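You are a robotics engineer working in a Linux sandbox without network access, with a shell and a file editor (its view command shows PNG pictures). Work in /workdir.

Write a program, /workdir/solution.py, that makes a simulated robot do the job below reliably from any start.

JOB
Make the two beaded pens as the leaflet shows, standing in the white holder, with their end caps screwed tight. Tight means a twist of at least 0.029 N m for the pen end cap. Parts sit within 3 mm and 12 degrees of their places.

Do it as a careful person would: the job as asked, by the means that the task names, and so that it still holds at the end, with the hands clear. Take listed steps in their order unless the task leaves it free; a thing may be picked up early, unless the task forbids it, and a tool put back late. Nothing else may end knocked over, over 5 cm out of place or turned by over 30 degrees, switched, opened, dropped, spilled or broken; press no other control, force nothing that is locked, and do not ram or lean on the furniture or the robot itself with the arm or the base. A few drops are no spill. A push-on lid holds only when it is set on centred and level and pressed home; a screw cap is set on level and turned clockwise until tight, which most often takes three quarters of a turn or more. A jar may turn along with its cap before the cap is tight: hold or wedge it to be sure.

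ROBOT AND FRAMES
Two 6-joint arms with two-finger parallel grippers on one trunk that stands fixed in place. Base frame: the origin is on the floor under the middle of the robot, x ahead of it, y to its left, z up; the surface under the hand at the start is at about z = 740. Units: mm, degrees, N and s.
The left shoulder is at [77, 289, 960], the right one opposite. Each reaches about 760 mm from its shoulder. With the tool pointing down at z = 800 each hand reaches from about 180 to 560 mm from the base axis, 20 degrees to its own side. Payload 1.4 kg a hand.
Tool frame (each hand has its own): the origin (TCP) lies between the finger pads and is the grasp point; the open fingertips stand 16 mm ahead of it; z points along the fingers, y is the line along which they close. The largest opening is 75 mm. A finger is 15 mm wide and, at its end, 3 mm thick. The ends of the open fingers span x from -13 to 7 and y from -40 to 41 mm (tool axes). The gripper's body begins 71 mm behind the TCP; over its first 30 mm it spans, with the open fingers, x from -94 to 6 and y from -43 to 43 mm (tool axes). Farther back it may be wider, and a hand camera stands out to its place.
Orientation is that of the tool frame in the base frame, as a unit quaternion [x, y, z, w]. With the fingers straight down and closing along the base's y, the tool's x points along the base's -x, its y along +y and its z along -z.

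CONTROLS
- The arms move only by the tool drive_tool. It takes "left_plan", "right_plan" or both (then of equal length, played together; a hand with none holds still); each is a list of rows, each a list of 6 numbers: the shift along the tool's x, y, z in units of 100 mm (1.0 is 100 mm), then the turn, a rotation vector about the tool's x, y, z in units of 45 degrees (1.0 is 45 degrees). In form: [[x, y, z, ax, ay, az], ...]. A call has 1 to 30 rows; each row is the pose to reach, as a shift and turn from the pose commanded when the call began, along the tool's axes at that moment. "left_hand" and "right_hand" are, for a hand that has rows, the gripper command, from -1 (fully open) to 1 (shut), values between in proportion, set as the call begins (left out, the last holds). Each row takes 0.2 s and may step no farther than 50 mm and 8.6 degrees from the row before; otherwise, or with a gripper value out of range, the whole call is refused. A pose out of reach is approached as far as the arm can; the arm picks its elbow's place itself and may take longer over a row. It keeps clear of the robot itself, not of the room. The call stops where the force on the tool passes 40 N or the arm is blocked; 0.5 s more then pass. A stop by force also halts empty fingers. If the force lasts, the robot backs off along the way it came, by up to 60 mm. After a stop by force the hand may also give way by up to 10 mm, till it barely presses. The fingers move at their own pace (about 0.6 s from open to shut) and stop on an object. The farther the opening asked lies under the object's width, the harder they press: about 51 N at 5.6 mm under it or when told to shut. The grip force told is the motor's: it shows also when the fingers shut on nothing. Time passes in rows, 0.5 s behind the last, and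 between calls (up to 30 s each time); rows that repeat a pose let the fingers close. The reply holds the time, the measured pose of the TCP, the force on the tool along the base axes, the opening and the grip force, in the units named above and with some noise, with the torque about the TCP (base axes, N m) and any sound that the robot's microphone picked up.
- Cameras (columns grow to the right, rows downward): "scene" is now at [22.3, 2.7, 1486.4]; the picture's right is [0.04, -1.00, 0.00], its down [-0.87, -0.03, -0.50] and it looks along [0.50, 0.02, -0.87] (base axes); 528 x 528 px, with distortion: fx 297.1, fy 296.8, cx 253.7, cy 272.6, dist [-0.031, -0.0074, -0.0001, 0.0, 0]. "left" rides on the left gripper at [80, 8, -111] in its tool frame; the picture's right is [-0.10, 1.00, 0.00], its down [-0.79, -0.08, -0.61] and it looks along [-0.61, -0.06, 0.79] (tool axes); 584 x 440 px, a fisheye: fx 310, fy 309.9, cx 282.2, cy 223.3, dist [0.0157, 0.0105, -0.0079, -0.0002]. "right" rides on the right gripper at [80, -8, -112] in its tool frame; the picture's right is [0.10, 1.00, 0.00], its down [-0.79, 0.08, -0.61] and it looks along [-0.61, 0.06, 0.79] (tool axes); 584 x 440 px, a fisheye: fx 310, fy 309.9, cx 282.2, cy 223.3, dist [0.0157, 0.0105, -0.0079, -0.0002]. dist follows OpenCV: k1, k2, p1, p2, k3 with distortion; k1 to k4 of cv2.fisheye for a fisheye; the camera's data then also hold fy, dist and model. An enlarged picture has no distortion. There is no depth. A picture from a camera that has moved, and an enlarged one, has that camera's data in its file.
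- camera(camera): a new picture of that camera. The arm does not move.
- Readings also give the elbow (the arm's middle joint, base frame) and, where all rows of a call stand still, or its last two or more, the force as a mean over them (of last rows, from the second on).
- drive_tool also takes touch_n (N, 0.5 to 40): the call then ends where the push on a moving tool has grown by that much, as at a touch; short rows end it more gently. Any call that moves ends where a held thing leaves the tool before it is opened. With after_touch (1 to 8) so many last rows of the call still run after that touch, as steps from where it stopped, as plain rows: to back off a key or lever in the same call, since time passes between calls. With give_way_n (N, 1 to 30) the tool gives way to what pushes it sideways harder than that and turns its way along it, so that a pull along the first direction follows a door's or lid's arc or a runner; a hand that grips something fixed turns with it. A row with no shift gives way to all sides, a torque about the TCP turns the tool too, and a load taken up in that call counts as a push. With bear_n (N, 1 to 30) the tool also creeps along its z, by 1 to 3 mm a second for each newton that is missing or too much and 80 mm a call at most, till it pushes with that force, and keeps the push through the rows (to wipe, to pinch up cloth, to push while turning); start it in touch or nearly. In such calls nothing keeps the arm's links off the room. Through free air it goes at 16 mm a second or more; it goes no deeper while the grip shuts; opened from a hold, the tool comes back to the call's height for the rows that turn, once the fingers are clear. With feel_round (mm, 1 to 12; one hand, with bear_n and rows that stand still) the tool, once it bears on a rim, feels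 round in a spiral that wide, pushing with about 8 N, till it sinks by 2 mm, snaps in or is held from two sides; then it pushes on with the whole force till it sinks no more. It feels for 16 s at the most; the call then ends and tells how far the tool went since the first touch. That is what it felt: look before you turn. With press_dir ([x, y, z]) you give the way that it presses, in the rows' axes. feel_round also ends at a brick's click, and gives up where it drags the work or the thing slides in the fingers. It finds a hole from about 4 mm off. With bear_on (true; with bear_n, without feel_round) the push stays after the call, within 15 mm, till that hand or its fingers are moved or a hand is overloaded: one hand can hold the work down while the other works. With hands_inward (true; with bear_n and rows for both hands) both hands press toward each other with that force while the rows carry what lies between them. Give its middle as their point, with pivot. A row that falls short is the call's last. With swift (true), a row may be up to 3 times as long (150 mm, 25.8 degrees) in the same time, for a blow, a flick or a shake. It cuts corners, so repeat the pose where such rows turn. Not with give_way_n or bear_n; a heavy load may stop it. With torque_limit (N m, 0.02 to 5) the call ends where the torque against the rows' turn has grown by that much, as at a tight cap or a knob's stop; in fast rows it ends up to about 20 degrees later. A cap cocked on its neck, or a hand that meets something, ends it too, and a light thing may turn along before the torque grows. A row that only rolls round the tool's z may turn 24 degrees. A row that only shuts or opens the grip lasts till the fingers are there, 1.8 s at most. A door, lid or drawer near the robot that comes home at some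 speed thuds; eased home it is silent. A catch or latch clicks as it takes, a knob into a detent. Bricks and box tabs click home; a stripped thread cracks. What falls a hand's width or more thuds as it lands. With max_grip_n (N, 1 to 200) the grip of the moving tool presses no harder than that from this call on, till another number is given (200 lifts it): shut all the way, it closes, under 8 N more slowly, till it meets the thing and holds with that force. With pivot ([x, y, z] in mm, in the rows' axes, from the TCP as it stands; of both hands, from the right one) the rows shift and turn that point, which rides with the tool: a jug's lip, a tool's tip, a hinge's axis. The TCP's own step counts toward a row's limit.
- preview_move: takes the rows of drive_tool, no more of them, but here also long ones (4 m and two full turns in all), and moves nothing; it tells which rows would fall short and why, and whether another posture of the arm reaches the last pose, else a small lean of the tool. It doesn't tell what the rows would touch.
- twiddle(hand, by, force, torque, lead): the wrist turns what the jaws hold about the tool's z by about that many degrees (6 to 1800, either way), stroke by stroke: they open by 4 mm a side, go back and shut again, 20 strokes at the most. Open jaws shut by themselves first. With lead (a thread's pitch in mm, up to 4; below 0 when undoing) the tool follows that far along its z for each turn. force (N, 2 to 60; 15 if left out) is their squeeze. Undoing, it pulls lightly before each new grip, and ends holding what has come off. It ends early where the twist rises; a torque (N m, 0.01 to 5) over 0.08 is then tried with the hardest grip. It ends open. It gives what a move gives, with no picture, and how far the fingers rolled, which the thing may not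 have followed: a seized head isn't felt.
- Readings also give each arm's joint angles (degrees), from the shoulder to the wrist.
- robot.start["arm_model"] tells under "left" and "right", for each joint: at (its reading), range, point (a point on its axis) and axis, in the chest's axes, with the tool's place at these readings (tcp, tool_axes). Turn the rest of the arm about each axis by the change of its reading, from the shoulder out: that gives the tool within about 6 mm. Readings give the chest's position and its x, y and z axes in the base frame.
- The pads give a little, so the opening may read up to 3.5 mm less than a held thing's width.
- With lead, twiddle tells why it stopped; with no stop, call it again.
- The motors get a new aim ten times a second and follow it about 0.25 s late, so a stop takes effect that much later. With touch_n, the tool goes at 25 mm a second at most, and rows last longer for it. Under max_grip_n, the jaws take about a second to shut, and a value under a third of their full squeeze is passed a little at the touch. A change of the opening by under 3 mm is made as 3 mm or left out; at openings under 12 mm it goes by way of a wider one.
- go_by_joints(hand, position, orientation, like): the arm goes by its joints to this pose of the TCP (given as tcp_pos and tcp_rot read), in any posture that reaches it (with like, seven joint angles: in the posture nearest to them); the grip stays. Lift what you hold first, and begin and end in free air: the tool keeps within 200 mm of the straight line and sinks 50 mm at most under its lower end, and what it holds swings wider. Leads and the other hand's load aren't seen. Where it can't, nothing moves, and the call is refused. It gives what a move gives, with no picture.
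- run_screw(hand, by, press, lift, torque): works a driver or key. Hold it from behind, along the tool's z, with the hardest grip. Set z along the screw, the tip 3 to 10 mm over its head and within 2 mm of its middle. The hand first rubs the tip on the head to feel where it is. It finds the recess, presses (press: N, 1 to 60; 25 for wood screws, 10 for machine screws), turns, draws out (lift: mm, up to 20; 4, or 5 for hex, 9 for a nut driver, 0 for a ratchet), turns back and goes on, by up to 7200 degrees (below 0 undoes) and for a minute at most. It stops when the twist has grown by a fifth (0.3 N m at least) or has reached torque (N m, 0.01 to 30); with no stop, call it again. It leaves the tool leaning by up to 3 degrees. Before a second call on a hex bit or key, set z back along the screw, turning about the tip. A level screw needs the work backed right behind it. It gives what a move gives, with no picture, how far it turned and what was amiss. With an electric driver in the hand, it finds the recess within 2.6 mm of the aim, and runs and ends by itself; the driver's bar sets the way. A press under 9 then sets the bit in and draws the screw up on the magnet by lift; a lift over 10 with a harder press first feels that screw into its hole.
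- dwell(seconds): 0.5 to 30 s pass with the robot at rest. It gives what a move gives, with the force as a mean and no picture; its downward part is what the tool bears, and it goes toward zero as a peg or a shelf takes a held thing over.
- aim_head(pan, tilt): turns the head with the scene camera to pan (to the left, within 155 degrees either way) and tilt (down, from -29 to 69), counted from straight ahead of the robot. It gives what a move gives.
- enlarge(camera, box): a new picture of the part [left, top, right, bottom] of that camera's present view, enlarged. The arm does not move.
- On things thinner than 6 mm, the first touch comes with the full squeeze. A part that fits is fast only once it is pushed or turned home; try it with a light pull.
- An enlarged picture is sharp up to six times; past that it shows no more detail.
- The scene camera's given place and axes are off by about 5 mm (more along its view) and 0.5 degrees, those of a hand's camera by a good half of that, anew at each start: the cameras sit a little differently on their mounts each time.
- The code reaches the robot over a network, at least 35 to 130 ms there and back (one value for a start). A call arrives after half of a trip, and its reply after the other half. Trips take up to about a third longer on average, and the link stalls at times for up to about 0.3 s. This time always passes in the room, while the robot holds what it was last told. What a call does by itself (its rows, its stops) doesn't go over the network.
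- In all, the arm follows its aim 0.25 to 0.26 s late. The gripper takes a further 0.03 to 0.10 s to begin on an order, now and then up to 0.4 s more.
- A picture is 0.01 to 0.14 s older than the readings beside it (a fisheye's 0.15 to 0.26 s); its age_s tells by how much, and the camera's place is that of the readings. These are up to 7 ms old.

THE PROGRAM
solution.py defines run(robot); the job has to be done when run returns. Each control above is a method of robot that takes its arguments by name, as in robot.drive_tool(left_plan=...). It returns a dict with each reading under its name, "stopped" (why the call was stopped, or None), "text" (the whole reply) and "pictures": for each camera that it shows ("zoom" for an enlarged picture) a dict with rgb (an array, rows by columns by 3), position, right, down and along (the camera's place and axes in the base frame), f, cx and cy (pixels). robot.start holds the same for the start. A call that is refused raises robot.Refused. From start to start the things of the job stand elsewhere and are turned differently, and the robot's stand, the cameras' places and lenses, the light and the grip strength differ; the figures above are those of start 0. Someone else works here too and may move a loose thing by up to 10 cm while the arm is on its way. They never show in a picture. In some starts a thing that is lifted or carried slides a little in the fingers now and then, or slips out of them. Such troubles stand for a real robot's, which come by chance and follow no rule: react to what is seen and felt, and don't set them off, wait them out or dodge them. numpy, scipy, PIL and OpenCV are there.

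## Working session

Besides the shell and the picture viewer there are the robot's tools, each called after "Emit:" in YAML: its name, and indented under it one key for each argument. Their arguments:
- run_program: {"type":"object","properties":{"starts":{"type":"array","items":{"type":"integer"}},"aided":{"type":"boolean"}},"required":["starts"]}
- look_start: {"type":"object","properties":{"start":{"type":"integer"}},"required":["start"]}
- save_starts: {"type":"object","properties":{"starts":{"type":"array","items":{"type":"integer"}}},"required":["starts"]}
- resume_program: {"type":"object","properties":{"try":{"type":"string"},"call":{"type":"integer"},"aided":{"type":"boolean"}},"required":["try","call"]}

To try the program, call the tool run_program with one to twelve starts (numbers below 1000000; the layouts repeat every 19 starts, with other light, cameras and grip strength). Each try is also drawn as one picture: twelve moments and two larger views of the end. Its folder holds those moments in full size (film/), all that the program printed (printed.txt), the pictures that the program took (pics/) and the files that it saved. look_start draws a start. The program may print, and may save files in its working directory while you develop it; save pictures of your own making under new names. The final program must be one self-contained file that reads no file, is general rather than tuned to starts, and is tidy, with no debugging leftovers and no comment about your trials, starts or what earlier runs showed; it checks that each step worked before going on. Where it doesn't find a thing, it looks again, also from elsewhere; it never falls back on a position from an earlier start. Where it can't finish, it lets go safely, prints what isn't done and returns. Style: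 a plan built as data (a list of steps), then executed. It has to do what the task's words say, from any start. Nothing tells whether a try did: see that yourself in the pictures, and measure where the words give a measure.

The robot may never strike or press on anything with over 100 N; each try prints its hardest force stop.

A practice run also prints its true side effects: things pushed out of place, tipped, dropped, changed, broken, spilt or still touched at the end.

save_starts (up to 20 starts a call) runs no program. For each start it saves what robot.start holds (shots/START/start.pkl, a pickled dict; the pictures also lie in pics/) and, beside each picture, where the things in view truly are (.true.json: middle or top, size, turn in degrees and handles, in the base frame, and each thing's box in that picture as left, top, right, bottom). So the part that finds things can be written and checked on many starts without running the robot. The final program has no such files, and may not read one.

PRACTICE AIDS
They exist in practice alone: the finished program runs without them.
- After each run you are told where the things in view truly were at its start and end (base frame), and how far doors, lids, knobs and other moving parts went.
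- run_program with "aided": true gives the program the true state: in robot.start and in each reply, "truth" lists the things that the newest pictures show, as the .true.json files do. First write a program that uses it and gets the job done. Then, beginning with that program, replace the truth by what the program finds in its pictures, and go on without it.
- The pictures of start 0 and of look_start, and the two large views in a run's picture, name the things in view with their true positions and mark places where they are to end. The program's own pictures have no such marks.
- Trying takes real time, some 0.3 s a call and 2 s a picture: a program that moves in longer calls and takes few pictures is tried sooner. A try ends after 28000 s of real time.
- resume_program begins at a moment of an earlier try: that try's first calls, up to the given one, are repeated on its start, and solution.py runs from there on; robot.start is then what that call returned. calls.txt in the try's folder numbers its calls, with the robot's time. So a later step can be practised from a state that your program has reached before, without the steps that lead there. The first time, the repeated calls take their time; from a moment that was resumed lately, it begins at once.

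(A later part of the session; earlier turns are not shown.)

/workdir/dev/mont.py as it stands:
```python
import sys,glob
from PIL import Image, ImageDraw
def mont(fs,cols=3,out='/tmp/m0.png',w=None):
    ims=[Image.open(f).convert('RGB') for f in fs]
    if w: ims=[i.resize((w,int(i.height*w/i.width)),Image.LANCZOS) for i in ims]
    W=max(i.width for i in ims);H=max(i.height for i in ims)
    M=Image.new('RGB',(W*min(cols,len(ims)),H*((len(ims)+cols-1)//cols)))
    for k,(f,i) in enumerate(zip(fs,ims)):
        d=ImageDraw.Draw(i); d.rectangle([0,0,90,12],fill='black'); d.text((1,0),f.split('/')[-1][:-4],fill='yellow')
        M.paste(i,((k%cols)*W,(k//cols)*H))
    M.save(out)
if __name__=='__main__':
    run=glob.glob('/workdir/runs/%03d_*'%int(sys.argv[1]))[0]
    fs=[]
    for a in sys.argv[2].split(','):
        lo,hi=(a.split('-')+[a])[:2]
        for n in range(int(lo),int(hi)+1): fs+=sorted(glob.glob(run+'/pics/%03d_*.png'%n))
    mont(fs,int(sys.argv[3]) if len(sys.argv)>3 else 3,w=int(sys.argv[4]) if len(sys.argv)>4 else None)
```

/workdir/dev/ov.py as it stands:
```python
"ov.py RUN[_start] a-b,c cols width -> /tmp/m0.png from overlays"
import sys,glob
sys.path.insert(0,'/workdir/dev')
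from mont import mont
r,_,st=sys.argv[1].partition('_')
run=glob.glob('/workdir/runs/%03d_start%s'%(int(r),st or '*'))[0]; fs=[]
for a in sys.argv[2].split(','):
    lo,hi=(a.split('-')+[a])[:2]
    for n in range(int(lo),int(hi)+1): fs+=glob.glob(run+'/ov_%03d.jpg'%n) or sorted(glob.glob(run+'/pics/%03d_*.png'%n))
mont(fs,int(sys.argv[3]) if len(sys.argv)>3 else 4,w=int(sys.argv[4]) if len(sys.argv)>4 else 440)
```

View /tmp/m0.png

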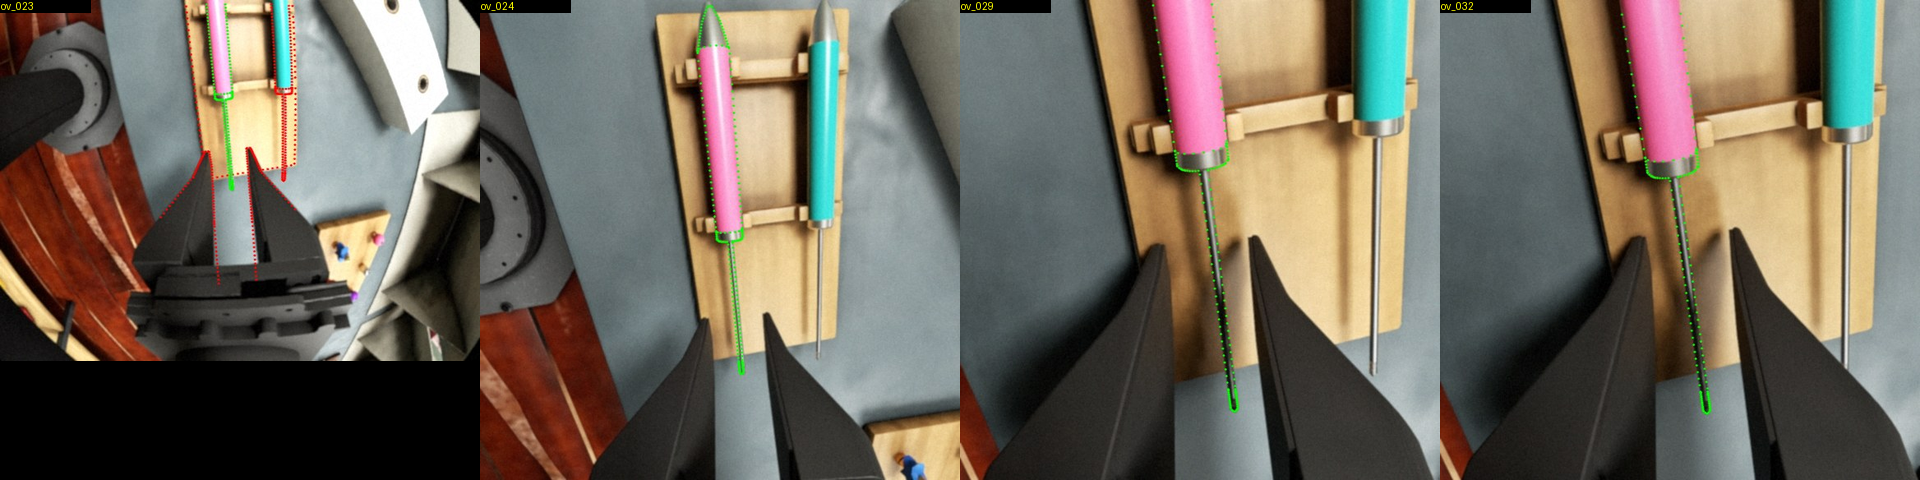

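```bash
cd /workdir; sed -n 490,536p runs/029_start105/log.txt | cut -c1-170; python3 dev/ov.py 29_105 300-316 6 320
```

```text
295  345.1    fit left pink pen OK 0.57 [ 1.51 -2.45 -0.7   1.38  0.79 -0.06]
295  345.1    fit left left cap OK 0.92 [ 0.12 -0.05 -0.19 -0.04  1.39 -0.01]
297  345.1    fit right pink pen FAIL 0.15 [ 0.13  0.59  1.12 -1.1  -0.47 -0.01]
297  345.1       plain 0.23 against 0.02
297  345.1    fit right pink round FAIL 0.02 [ 0.02 -1.14 -0.16  0.51  0.   -0.15]
297  345.1       plain 0.00 against 0.00
297  345.1    fit right left cap FAIL 0.00 [0. 0. 0. 0. 0. 0.]
297  345.1    fit left pink pen OK 0.83 [-0.05 -0.04 -0.02  0.1  -0.15  0.01]
297  345.1    fit left left cap OK 0.97 [-0.07 -0.05  0.08 -0.02 -0.43 -0.02]
299  345.1    fit right pink pen OK 0.51 [ 0.67  3.23  1.26  3.3  -2.59 -0.01]
299  345.1       plain 0.00 against 0.00
299  345.1    fit right left cap FAIL 0.00 [0. 0. 0. 0. 0. 0.]
299  345.1    fit left pink pen OK 0.57 [ 0.68  3.97  0.22 -0.62 -1.97 -0.04]
299  345.1    fit left left cap OK 0.90 [-0.41  0.04  0.14  0.02  0.37 -0.02]
299  345.1 WATCHED [ 3.55 -5.11  6.76] lean 1.2
300  348.5 play left 4  at [532.4  98.7 912.5] err [-0.17 -1.74 -5.11] 0.5 F [0.8, -0.7, -0.2] w 10.8 17.1  
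301  349.9 play left 4  at [532.4 100.2 915.9] err [ 0.32 -2.45 -7.69] 0.5 F [-0.9, -0.3, -0.2] w 10.8 17.4  
302  350.9 play left 2  at [531.8 100.4 919.7] err [ 0.2  -3.   -6.45] 0.4 F [0.7, -0.1, -0.9] w 10.8 18.1  
304  350.9    fit right pink pen OK 0.43 [ 1.16  2.93  0.29 -0.59  0.5  -0.22]
304  350.9       plain 0.00 against 0.00
304  350.9    fit right left cap FAIL 0.00 [0. 0. 0. 0. 0. 0.]
304  350.9    fit left pink pen OK 0.48 [ 3.35 -3.59  0.01  0.45  0.35 -0.16]
304  350.9    fit left left cap OK 0.96 [ 0.35 -0.03 -0.18 -0.02  0.12 -0.02]
304  350.9 WATCHED [2.57 5.98 6.99] lean 1.1
305  352.8 play left 4  at [533.1  99.  921.5] err [ 0.57  0.07 -3.56] 0.5 F [0.6, -1.2, -0.2] w 10.8 17.7  
306  354.0 play left 3  at [532.7  97.7 920.7] err [ 0.17  1.53 -1.54] 0.4 F [-3.9, 2.5, -0.2] w 10.8 17.7  
307  355.0 play left 2  at [532.8  96.8 921.2] err [0.27 2.17 0.99] 0.3 F [-0.1, 1.3, -0.5] w 10.8 17.0  
308  356.0 play left 2  at [532.1  96.4 918. ] err [-0.43  2.41  0.3 ] 0.2 F [-1.2, 2.1, -0.1] w 10.8 17.1  
310  356.0    fit right pink pen OK 0.51 [ 0.79  0.03 -2.6  -0.04  0.16  0.01]
310  356.0       plain 0.00 against 0.00
310  356.0    fit right left cap FAIL 0.00 [0. 0. 0. 0. 0. 0.]
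310  356.0    fit left pink pen OK 0.59 [ 2.02 -3.49 -1.16  0.6   0.47 -0.03]
310  356.0    fit left left cap OK 0.96 [ 0.23 -0.02 -0.12 -0.02 -0.06 -0.02]
310  356.0 WATCHED [3.26 5.42 6.35] lean 1.2
311  357.9 play left 4  at [532.3  94.8 917. ] err [1.33 4.93 1.15] 0.6 F [0.2, 0.9, -0.1] w 10.8 17.0  
312  359.1 play left 3  at [531.8  93.2 916.1] err [2.72 5.69 0.15] 0.9 F [0.8, 1.6, 0.7] w 10.8 17.0  
313  360.2 play left 2  at [531.1  92.3 915.4] err [ 3.54  5.61 -0.45] 1.0 F [1.4, 0.7, 0.6] w 10.8 17.1  
314  361.2 play left 2  at [530.6  92.3 915.4] err [ 3.87  5.71 -0.45] 1.0 F [2.6, 0.6, 0.5] w 10.8 17.3  
316  361.2    fit right pink pen OK 0.49 [-0.08  0.37  0.85 -0.09  0.01 -0.01]
316  361.2       plain 0.00 against 0.00
316  361.2    fit right left cap FAIL 0.00 [0. 0. 0. 0. 0. 0.]
316  361.2    fit left pink pen OK 0.55 [ 2.34 -3.23 -0.87  0.47  0.34  0.03]
316  361.2    fit left left cap OK 0.96 [ 0.1  -0.02 -0.12  0.02  0.33 -0.01]
316  361.2 WATCHED [4.86 3.89 4.99] lean 2.3
317  363.3 play left 5  at [532.4  91.2 914.9] err [8.23 7.2  8.25] 2.0 F [1.2, 1.0, 1.6] w 10.8 17.8  
318  364.9 play left 5  at [533.   88.1 913.4] err [13.7   5.46 15.88] 3.4 F [2.5, 0.7, 2.9] w 10.8 17.2  
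318  364.9 TROUBLE the left arm is held up
```

View /tmp/m0.png

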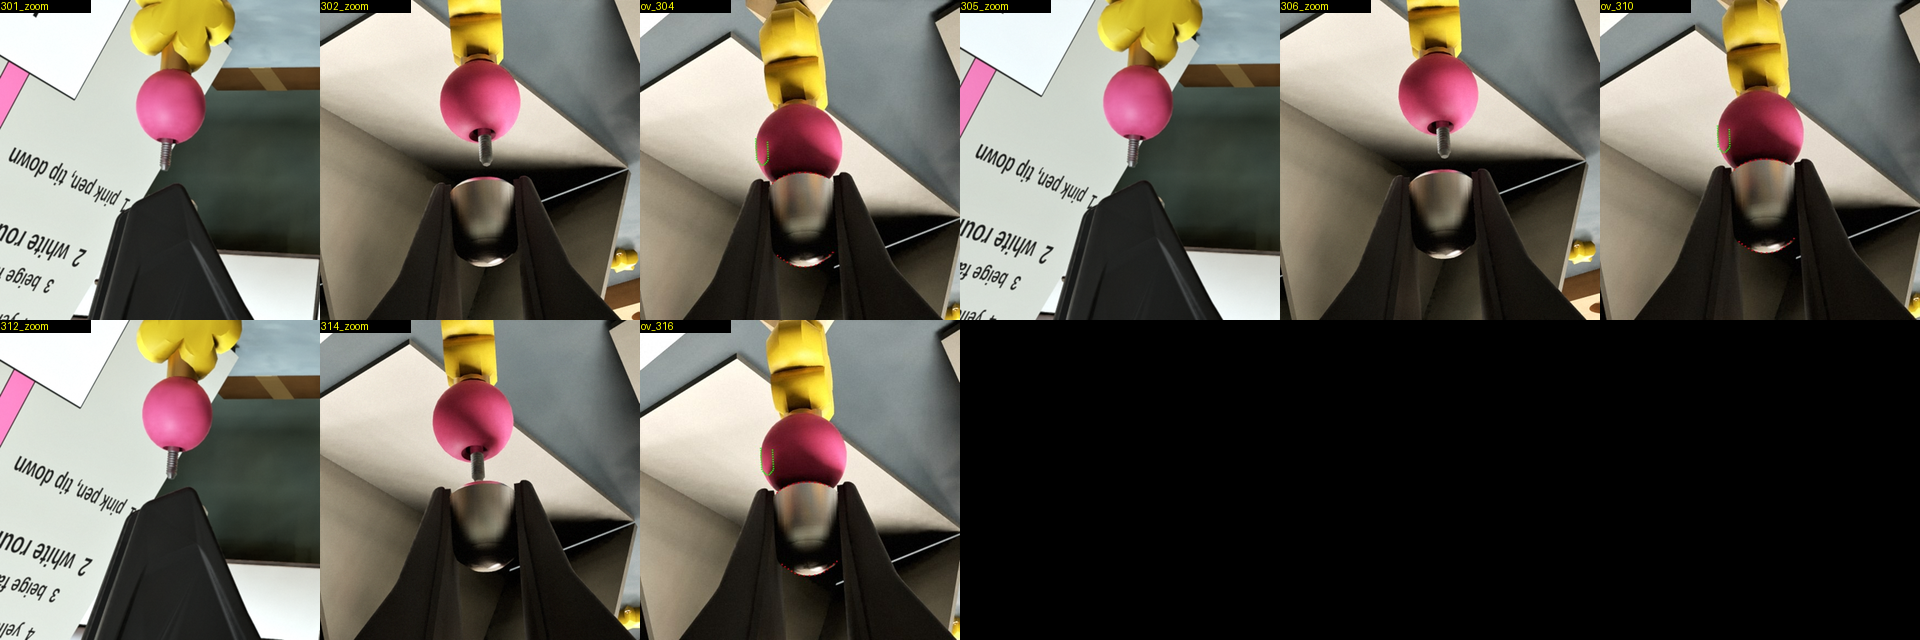

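```bash
cd /workdir; sed -i "s/ or sorted(glob.glob(run+'\/pics\/%03d_\*.png'%n))//" dev/ov.py; awk '$1>=240 && $1<=297' runs/029_start105/log.txt | cut -c1-170 | grep -v plain; python3 dev/ov.py 29_105 250-299 7 270
```

```text
240  283.9 play right 3  at [509.1  61.6 931.1] err [-1.86  0.93 -5.72] 0.5 F [2.1, 1.9, 0.1] w 32.0 0.0  
241  283.9    fit left pink pen OK 0.95 [-0.71 -0.19  0.06 -0.18  0.01  0.02]
241  283.9    fit left pink round OK 1.00 [-0.16  0.23  0.05 -0.21 -0.27  0.9 ]
241  283.9 CHECKPOINT thread pink round pink pen
241  283.9 == thread left cap pink pen
241  283.9 == bring left cap pink pen
241  283.9 == take_part left cap pink pen
241  283.9 == park right
242  289.7 play right 18  at [ 358.3 -341.  1068.6] err [ 1.25  0.89 -2.31] 0.5 F [-0.1, 0.9, -0.1] w 32.0 0.0  
243  291.0 play left 1 {'max_grip_n': 200, 'left_hand': 0.36} at [483.7 157.5 953.8] err [0.64 0.58 1.9 ] 0.5 F [0.7, 0.2, -0.3] w 23.5 0.1  
244  294.8 play left 16  at [446.1 295.6 818.8] err [ 1.2  -2.37  1.76] 0.6 F [-1.1, -1.5, -0.5] w 23.5 0.0  
245  294.8    fit left left OK 0.76 [ 0.65  0.05 -0.39  0.08 -0.01  0.02]
245  294.8    fit left left board OK 0.93 [-2.28  0.37 -0.38 -0.36  0.42  0.33]
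246  297.2 play left 7  at [462.3 299.8 780.4] err [-0.07 -0.63 -0.6 ] 0.3 F [-0.3, -0.6, 0.5] w 23.5 0.2  
247  298.2 play left 2  at [462.4 300.  779.1] err [-1.31 -0.53  0.16] 0.3 F [0.3, -0.4, 0.5] w 23.5 0.1  
248  298.2    fit left left cap OK 0.88 [-0.7   1.05  0.47 -0.13 -0.35 -0.36]
249  299.4 play left 2  at [465.9 299.9 779.8] err [ 0.36 -1.02  1.54] 0.4 F [-0.7, -0.8, -0.1] w 23.5 0.0  
250  300.4 play left 2  at [466.  300.9 779.2] err [2.31 0.03 2.15] 0.5 F [0.1, 0.6, 0.6] w 23.5 0.0  
251  301.4 play left 2  at [464.3 300.5 778. ] err [2.29 0.19 1.97] 0.4 F [-0.5, -0.3, 0.7] w 23.5 0.0  
252  301.4    fit left left cap OK 0.96 [ 0.28  0.27 -0.21 -0.19 -0.15 -0.24]
252  301.4 == seize left left cap
253  303.6 play left 3 {'max_grip_n': 15, 'left_hand': 1.0} at [463.1 300.9 776.5] err [1.29 0.49 0.37] 0.4 F [0.0, -0.5, 0.8] w 11.0 19.4  
254  303.6    fit left left cap OK 0.96 [-0.72  0.28  0.16 -0.14 -0.07 -0.07]
255  306.4 play left 10  at [461.  300.5 797.8] err [-2.43 -0.14 -4.07] 0.6 F [0.1, -0.3, 0.3] w 11.0 18.8  
256  306.4    fit left left cap OK 0.86 [-0.45  0.14  0.08 -0.02 -1.56  0.02]
257  309.9 play left 13  at [538.3  96.6 930.6] err [2.47 0.89 0.47] 0.5 F [-0.5, 1.6, -0.1] w 11.0 19.2  
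258  314.7 play right 20  at [502.8  16.2 953.3] err [-0.04 -0.94  2.08] 0.5 F [-1.0, -0.4, -0.9] w 32.0 0.1  
260  314.7    fit right pink pen OK 0.87 [-1.82 -0.38 -0.33 -0.27  0.38  0.03]
260  314.7    fit right left cap OK 0.80 [ 2.25  0.27  2.26  0.07  0.77 -0.16]
260  314.7    fit left pink pen OK 0.89 [ 1.05  0.44  1.65 -0.48 -0.28 -0.02]
260  314.7    fit left left cap OK 1.00 [-1.71 -0.09 -2.57  0.01 -2.24 -0.02]
260  314.7 WATCHED [ 3.58  0.75 16.36] lean 1.5
260  314.7 == enter left left cap pink pen
261  317.1 play left 6  at [534.4  96.2 914.8] err [ 1.51  1.27 -3.61] 0.7 F [0.8, -0.6, 0.7] w 11.0 18.8  
262  318.3 play left 3  at [533.   96.9 915.2] err [ 0.11  2.79 -7.08] 1.0 F [0.0, 0.5, 0.2] w 11.0 19.2  
263  319.5 play left 3  at [536.7  95.1 925. ] err [ 1.94  2.45 -0.61] 0.3 F [-0.8, 0.0, 0.5] w 11.0 18.9  
264  320.9 play left 4  at [532.6  95.1 915. ] err [ 0.01  2.06 -4.38] 0.9 F [0.4, 0.8, 0.7] w 11.0 19.1  
265  322.1 play left 3  at [535.   94.9 920.5] err [ 0.25  1.86 -2.47] 0.5 F [-0.9, 0.0, 0.1] w 11.0 19.4  
267  322.1    fit right pink pen OK 0.95 [ 0.01 -0.06 -0.39  0.03  0.03  0.01]
267  322.1    fit right left cap OK 0.72 [ 1.74  0.39  0.78  0.05 -1.64  0.03]
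267  322.1    fit left pink pen OK 0.94 [-0.42  2.19  1.81 -0.11  0.29  0.03]
267  322.1    fit left left cap OK 0.96 [-0.78  0.09  0.49 -0.03 -0.34 -0.01]
267  322.1 WATCHED [-0.28 -1.29  5.33] lean 3.1
268  323.6 play left 2  at [535.2  94.5 920.3] err [ 0.25  0.47 -2.37] 0.5 F [-0.2, -0.2, -0.2] w 11.0 19.2  
269  324.6 play left 2  at [535.7  95.6 920.1] err [ 0.75  0.21 -2.57] 0.4 F [-0.7, 1.9, 0.1] w 11.0 19.4  
271  324.6    fit right pink pen OK 0.86 [ 0.02 -0.75 -0.9   0.17 -0.05  0.03]
271  324.6    fit right left cap OK 0.67 [ 1.55  0.29  1.81 -0.06 -1.47  0.07]
271  324.6    fit left pink pen OK 0.96 [-0.94  1.22  0.32  0.04  0.1   0.04]
271  324.6    fit left left cap OK 0.96 [-1.27 -0.21 -0.38 -0.03 -0.22 -0.01]
271  324.6 WATCHED [ 0.22 -1.5   5.25] lean 4.5
272  326.4 play left 3  at [536.7  94.8 925. ] err [ 1.18 -0.66  2.17] 0.7 F [-1.1, -0.1, 0.4] w 11.0 19.1  
273  327.7 play left 3  at [534.2  95.3 916.4] err [ 0.08 -0.91 -0.83] 0.5 F [4.0, -1.0, 1.3] w 11.0 19.5  
274  328.9 play left 3  at [534.9  96.3 917.8] err [-0.47  0.09 -2.27] 0.5 F [-0.4, 0.5, -0.4] w 11.0 19.0  
275  329.9 play left 2  at [536.3  95.5 923. ] err [0.25 0.24 1.5 ] 0.5 F [-0.9, -0.3, -0.6] w 11.0 18.7  
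276  331.1 play left 3  at [535.5  95.5 918.7] err [0.38 0.24 0.91] 0.4 F [0.2, -0.9, 0.8] w 11.0 19.2  
278  331.1    fit right pink pen OK 0.88 [ 0.52 -1.01 -1.84  0.1  -0.09  0.  ]
278  331.1    fit right left cap FAIL 0.00 [-0.85 -0.14  0.49  0.5  -0.34  0.01]
278  331.1    fit left pink pen OK 0.95 [ 0.34 -0.05  0.54 -0.09 -0.08 -0.04]
278  331.1    fit left left cap OK 0.96 [-0.45  0.05  0.29  0.04  0.05  0.01]
278  331.1 WATCHED [0.01 0.73 3.99] lean 2.0
279  333.3 play left 5  at [537.5  94.2 913.8] err [ 2.48 -0.33  5.79] 0.9 F [1.3, -0.9, 1.1] w 11.0 18.6  
280  334.5 play left 3  at [538.3  93.4 913.5] err [ 5.96 -1.9  10.19] 1.9 F [1.5, 1.0, 3.6] w 11.0 19.2  
282  334.5    fit right pink pen OK 0.70 [-0.42  1.61 -0.66 -0.8   0.65 -0.15]
282  334.5    fit right left cap FAIL 0.00 [-1.3  -1.58  1.57  1.97 -3.65 -0.24]
282  334.5    fit left pink pen OK 0.88 [ 3.3  -1.18 -0.26 -0.64 -0.79  1.77]
282  334.5    fit left left cap OK 0.97 [-0.45  0.03  0.34  0.03 -0.1  -0.01]
282  334.5 WATCHED [ 0.73  0.36 -0.63] lean 3.9
283  337.3 play left 7  at [534.6  96.5 921. ] err [-0.32  0.44  1.21] 0.4 F [-1.2, 0.5, -1.5] w 11.0 18.7  
285  337.3    fit right pink pen OK 0.92 [-0.39 -0.82  0.16  0.93 -0.45  0.03]
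285  337.3    fit right left cap FAIL 0.00 [ 2.16  0.11  3.13  0.28 -2.   -0.13]
285  337.3    fit left pink pen OK 0.93 [-0.33  0.96  0.6  -0.09  0.01  0.05]
285  337.3    fit left left cap OK 0.95 [-0.57  0.08  0.36  0.08  0.01 -0.01]
285  337.3 WATCHED [-1.21  1.23  6.22] lean 2.1
286  338.8 play left 2  at [535.7  95.3 919.8] err [-0.13  0.57  2.23] 0.4 F [-1.1, 0.5, -0.5] w 11.0 19.0  
288  338.8    fit right pink pen OK 0.96 [ 0.08  0.01 -0.07  0.01  0.02  0.01]
288  338.8    fit right left cap FAIL 0.00 [  1.58   0.39   1.29   1.16 -11.19   0.02]
288  338.8    fit left pink pen OK 0.96 [ 0.1  -0.12 -0.07  0.15  0.17  0.04]
288  338.8    fit left left cap OK 0.93 [-0.38  0.06  0.28  0.08 -0.04 -0.  ]
288  338.8 WATCHED [0.43 0.61 5.56] lean 2.2
289  341.0 play left 5  at [538.2  94.5 913.7] err [ 1.97 -0.63  6.13] 0.9 F [-0.4, 0.3, 0.3] w 11.0 19.3  
290  342.4 play left 4  at [540.2  93.2 913.3] err [ 7.03 -2.55 11.03] 2.3 F [1.8, 0.5, 3.2] w 11.0 19.2  
292  342.4    fit right pink pen OK 0.65 [ 0.74  1.3  -0.22 -1.05  0.72 -0.11]
292  342.4    fit right left cap FAIL 0.00 [0. 0. 0. 0. 0. 0.]
292  342.4    fit left pink pen OK 0.86 [ 0.15 -1.12  0.01 -0.6   0.17  0.76]
292  342.4    fit left left cap OK 1.00 [-0.34 -0.12  0.23 -0.06  0.06  0.01]
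292  342.4 WATCHED [ 1.75 -0.07 -0.74] lean 4.4
293  345.1 play left 7  at [535.6  95.7 921. ] err [-0.73  0.47  1.03] 0.4 F [-1.4, 0.7, -0.9] w 11.0 18.2  
295  345.1    fit right pink pen FAIL 0.10 [-0.3   0.01  1.21 -0.01 -0.17  0.02]
295  345.1    fit right pink round FAIL 0.06 [ 0.01 -1.66 -0.69  0.86 -0.01 -0.35]
295  345.1    fit right left cap FAIL 0.00 [0. 0. 0. 0. 0. 0.]
295  345.1    fit left pink pen OK 0.57 [ 1.51 -2.45 -0.7   1.38  0.79 -0.06]
295  345.1    fit left left cap OK 0.92 [ 0.12 -0.05 -0.19 -0.04  1.39 -0.01]
297  345.1    fit right pink pen FAIL 0.15 [ 0.13  0.59  1.12 -1.1  -0.47 -0.01]
297  345.1    fit right pink round FAIL 0.02 [ 0.02 -1.14 -0.16  0.51  0.   -0.15]
297  345.1    fit right left cap FAIL 0.00 [0. 0. 0. 0. 0. 0.]
297  345.1    fit left pink pen OK 0.83 [-0.05 -0.04 -0.02  0.1  -0.15  0.01]
297  345.1    fit left left cap OK 0.97 [-0.07 -0.05  0.08 -0.02 -0.43 -0.02]
```

View /tmp/m0.png

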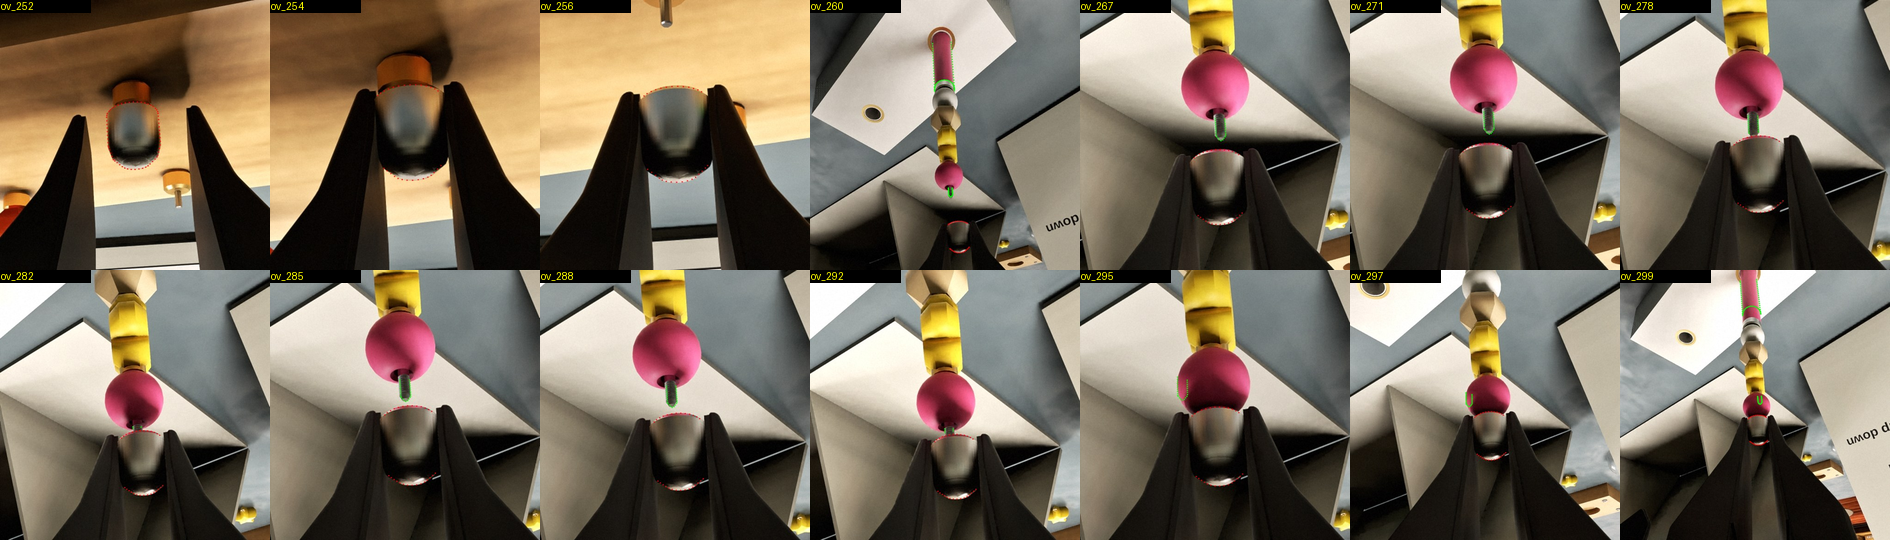

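```bash
cd /workdir; awk '$1>=318 && $1<=375' runs/029_start105/log.txt | cut -c1-170 | grep -v plain; python3 dev/ov.py 29_105 322-375 7 270
```

```text
318  364.9 play left 5  at [533.   88.1 913.4] err [13.7   5.46 15.88] 3.4 F [2.5, 0.7, 2.9] w 10.8 17.2  
318  364.9 TROUBLE the left arm is held up
318  364.9 == recover left cap pink pen
318  364.9 == disengage
319  366.1 play left 3  at [534.6  90.9 914.6] err [1.9 3.  1.3] 0.5 F [3.2, -2.0, 1.6] w 10.8 17.3  
320  366.9 play right 1  at [501.3  18.7 955.3] err [ 0.3 -0.2  0.8] 0.1 F [0.3, -0.4, -0.9] w 32.0 0.0  
321  368.9 play left 7  at [532.5  89.5 949.7] err [ 0.8  2.8 -3.1] 0.5 F [2.5, -1.9, 0.4] w 10.8 16.8  
321  368.9 == find_furniture
321  368.9 == park left
322  372.1 play left 13  at [ 360.8  339.8 1068.8] err [ 3.87  0.78 -0.36] 0.3 F [0.9, -0.9, 0.4] w 10.8 17.3  
322  372.1 == park right
323  376.8 play right 20  at [ 357.9 -342.6 1066.4] err [ 1.99  1.54 -3.32] 0.6 F [0.4, 0.0, 0.1] w 32.0 0.0  
326  377.9 == find left board
327  377.9    fit scene left board OK 0.92 [ 1.24  1.34 -0.4  -0.16  0.03  0.14]
327  377.9 == find right board
328  377.9    fit scene right board OK 0.94 [ 0.48  3.08 -0.36 -0.04 -0.09 -0.3 ]
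328  377.9 == find rest
329  377.9    fit scene rest OK 0.56 [ 3.24  5.72 -0.84  0.13  0.06  0.04]
329  377.9 == find holder
330  377.9    fit scene holder FAIL 0.48 [1.21 0.73 0.35 0.02 0.   0.3 ]
331  377.9    fit scene holder FAIL 0.50 [ 3.89 -3.17  0.41  0.01 -0.24  0.22]
332  377.9    fit scene holder FAIL 0.19 [-1.13  8.18  0.05 -0.04  0.02 10.26]
333  377.9    fit scene holder FAIL 0.15 [-3.71  6.96  0.02 -0.08  0.04 -8.46]
336  382.9 == find holder
337  382.9    fit scene holder FAIL 0.48 [ 5.96 -1.78  0.26  0.01 -0.04  0.38]
338  382.9    fit scene holder FAIL 0.48 [ 2.87 -2.16  0.33 -0.07 -0.02  0.46]
339  382.9    fit scene holder FAIL 0.16 [-7.22  2.15  0.03  0.01 -0.01  0.44]
340  382.9    fit scene holder FAIL 0.22 [ 0.24  6.74  0.1  -0.06  0.03 10.35]
343  386.7 == find holder
344  386.7    fit scene holder FAIL 0.49 [-2.92  2.45  0.44  0.01  0.07  0.32]
345  386.7    fit scene holder FAIL 0.48 [ 2.45 -4.77  0.5  -0.03 -0.09  0.29]
346  386.7    fit scene holder FAIL 0.26 [-17.11  79.15  -0.07  -0.39  -0.11  -7.29]
347  386.7    fit scene holder FAIL 0.28 [72.41 21.05  0.02  0.01 -0.12  6.84]
347  386.7 == thread left cap pink pen
347  386.7 == bring left cap pink pen
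348  392.3 play left 14  at [527.   91.1 929.8] err [-0.78  0.65  2.02] 0.5 F [-1.1, 1.3, 0.0] w 10.8 17.7  
349  396.4 play right 16  at [465.9  19.5 933. ] err [ 0.29 -2.73 -0.77] 0.8 F [-0.2, -1.3, 0.4] w 32.0 0.1  
351  396.4    fit right pink pen OK 0.89 [-9.49 -1.69  1.78 -2.01  2.78  0.52]
351  396.4    fit right left cap OK 0.74 [-1.34  0.36 -2.34 -0.26 -0.38  0.15]
351  396.4    fit left pink pen OK 0.91 [ 0.87  0.18  0.37 -0.18 -0.38 -0.17]
351  396.4    fit left left cap OK 0.93 [ 0.19  0.13  0.55 -0.03  0.01 -0.01]
351  396.4 WATCHED [-6.07 -0.66 15.7 ] lean 0.7
351  396.4 == enter left left cap pink pen
352  398.8 play left 6  at [531.2  91.9 918.3] err [-2.12  0.4   2.01] 0.4 F [-1.1, 0.7, 0.5] w 10.8 17.0  
353  399.7 play left 2  at [533.1  91.9 916.3] err [-1.92  0.03  0.01] 0.4 F [-3.7, 1.0, -0.9] w 10.8 17.2  
355  399.7    fit right pink pen OK 1.00 [ 0.13 -0.03  0.6  -0.01  0.01  0.07]
355  399.7    fit right left cap OK 0.73 [ 0.36 -0.58 -0.34  0.01  1.26 -0.1 ]
355  399.7    fit left pink pen OK 1.00 [-1.55  1.37  0.08 -0.07 -0.14 -0.38]
355  399.7    fit left left cap OK 0.93 [-0.22  0.07  0.16  0.01 -0.17 -0.03]
355  399.7 WATCHED [-0.96 -2.54  3.21] lean 1.0
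356  401.5 play left 3  at [534.   92.7 918.1] err [-1.08  0.18  0.73] 0.1 F [3.1, -2.1, 1.5] w 10.8 17.4  
357  402.5 play left 2  at [533.   92.7 915.7] err [-1.33  0.18 -1.87] 0.2 F [0.7, -1.2, 0.4] w 10.8 17.1  
359  402.5    fit right pink pen OK 0.95 [ 0.01 -0.12 -0.55 -0.04  0.01  0.02]
359  402.5    fit right left cap OK 0.68 [ 0.15 -0.09 -0.4  -0.02  0.52 -0.04]
359  402.5    fit left pink pen OK 0.67 [-1.84  1.12  0.05  0.7   0.49 -0.91]
359  402.5    fit left left cap OK 0.97 [ 0.1   0.06  0.   -0.02  0.   -0.01]
359  402.5 WATCHED [-0.21 -0.03  2.43] lean 1.5
360  404.6 play left 4  at [534.4  92.2 909.8] err [-0.33 -0.32  0.25] 0.1 F [-0.4, 0.4, -0.5] w 10.8 17.5  
361  405.6 play left 2  at [534.3  92.  909. ] err [ 0.67 -0.62  1.75] 0.1 F [1.1, -0.9, 1.7] w 10.8 17.3  
363  405.6    fit right pink pen OK 0.61 [ 0.12  1.11  0.37 -0.15 -0.11 -0.16]
363  405.6    fit right left cap FAIL 0.00 [0. 0. 0. 0. 0. 0.]
363  405.6    fit left pink pen FAIL 0.35 [0.92 0.08 0.21 0.24 0.27 0.88]
363  405.6    fit left pink round OK 0.99 [ 0.26 -0.3   0.47  0.14  0.03  0.91]
363  405.6    fit left left cap OK 0.96 [ 0.14 -0.06 -0.1  -0.01  0.06 -0.01]
363  405.6 WATCHED [ 0.44 -0.73 -4.22] lean 1.2
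364  407.3 play left 2  at [535.6  92.  908.6] err [ 1.87 -0.82  3.33] 0.5 F [1.6, -0.3, 3.1] w 10.8 16.5  
364  407.3 == release left cap pink pen
365  408.3 play left 1 {'max_grip_n': 200, 'left_hand': 0.21} at [534.8  91.6 907.7] err [ 1.07 -1.22  2.43] 0.4 F [0.1, -0.3, 0.6] w 29.8 0.0  
365  408.3 == land left cap pink pen
366  409.4 play left 3  at [514.4 102.7 948.7] err [-1.73 -1.83 -4.4 ] 0.9 F [-0.8, 0.0, -0.5] w 29.8 0.1  
367  409.4    fit right pink pen OK 0.92 [-0.82 -0.82 -0.06 -0.25  0.13  0.01]
367  409.4    fit right left cap OK 0.90 [ 0.61 -0.06  0.68  1.38  0.49 -0.06]
367  409.4 CHECKPOINT thread left cap pink pen
367  409.4 == tighten left cap pink pen
367  409.4 == thread left cap pink pen
367  409.4 == park left
368  421.4 play left 13  at [ 357.8  344.4 1069.8] err [ 1.03  2.15 -0.9 ] 0.4 F [2.0, -0.8, 0.4] w 29.8 0.0  
369  422.3 play right 1 {'max_grip_n': 200, 'right_hand': 0.31} at [466.3  20.1 933.3] err [ 0.5  -1.01  0.26] 0.4 F [-0.9, 0.4, 0.3] w 26.0 0.1  
370  425.4 play right 12  at [544.3  42.7 827.6] err [0.07 2.6  3.07] 0.3 F [-1.4, -0.2, 0.0] w 26.0 0.1  
371  425.4    fit right right OK 0.74 [ 0.46 -0.1  -0.59 -0.   -0.02 -0.05]
371  425.4    fit right holder OK 0.67 [-2.51 -1.43  0.19 -1.25  0.67  0.26]
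371  425.4    fit right pink pen OK 0.98 [-0.77 -0.49 -0.33 -0.25  0.    0.01]
372  428.0 play right 7  at [541.9  79.6 812.4] err [ 0.55 -0.84  2.82] 0.6 F [-1.1, -0.6, -0.4] w 26.0 0.1  
373  429.1 play right 3  at [541.8  82.7 808.7] err [ 1.24 -0.97  3.04] 0.6 F [-1.2, -0.8, 0.4] w 26.0 0.1  
374  429.1    fit right pink pen OK 0.68 [-0.71 -2.04  0.08  0.02 -0.01  0.06]
375  430.6 play right 3  at [539.2  81.3 801.8] err [ 0.77 -1.83 -3.96] 0.3 F [5.6, 2.1, -2.1] w 26.0 0.1  
```

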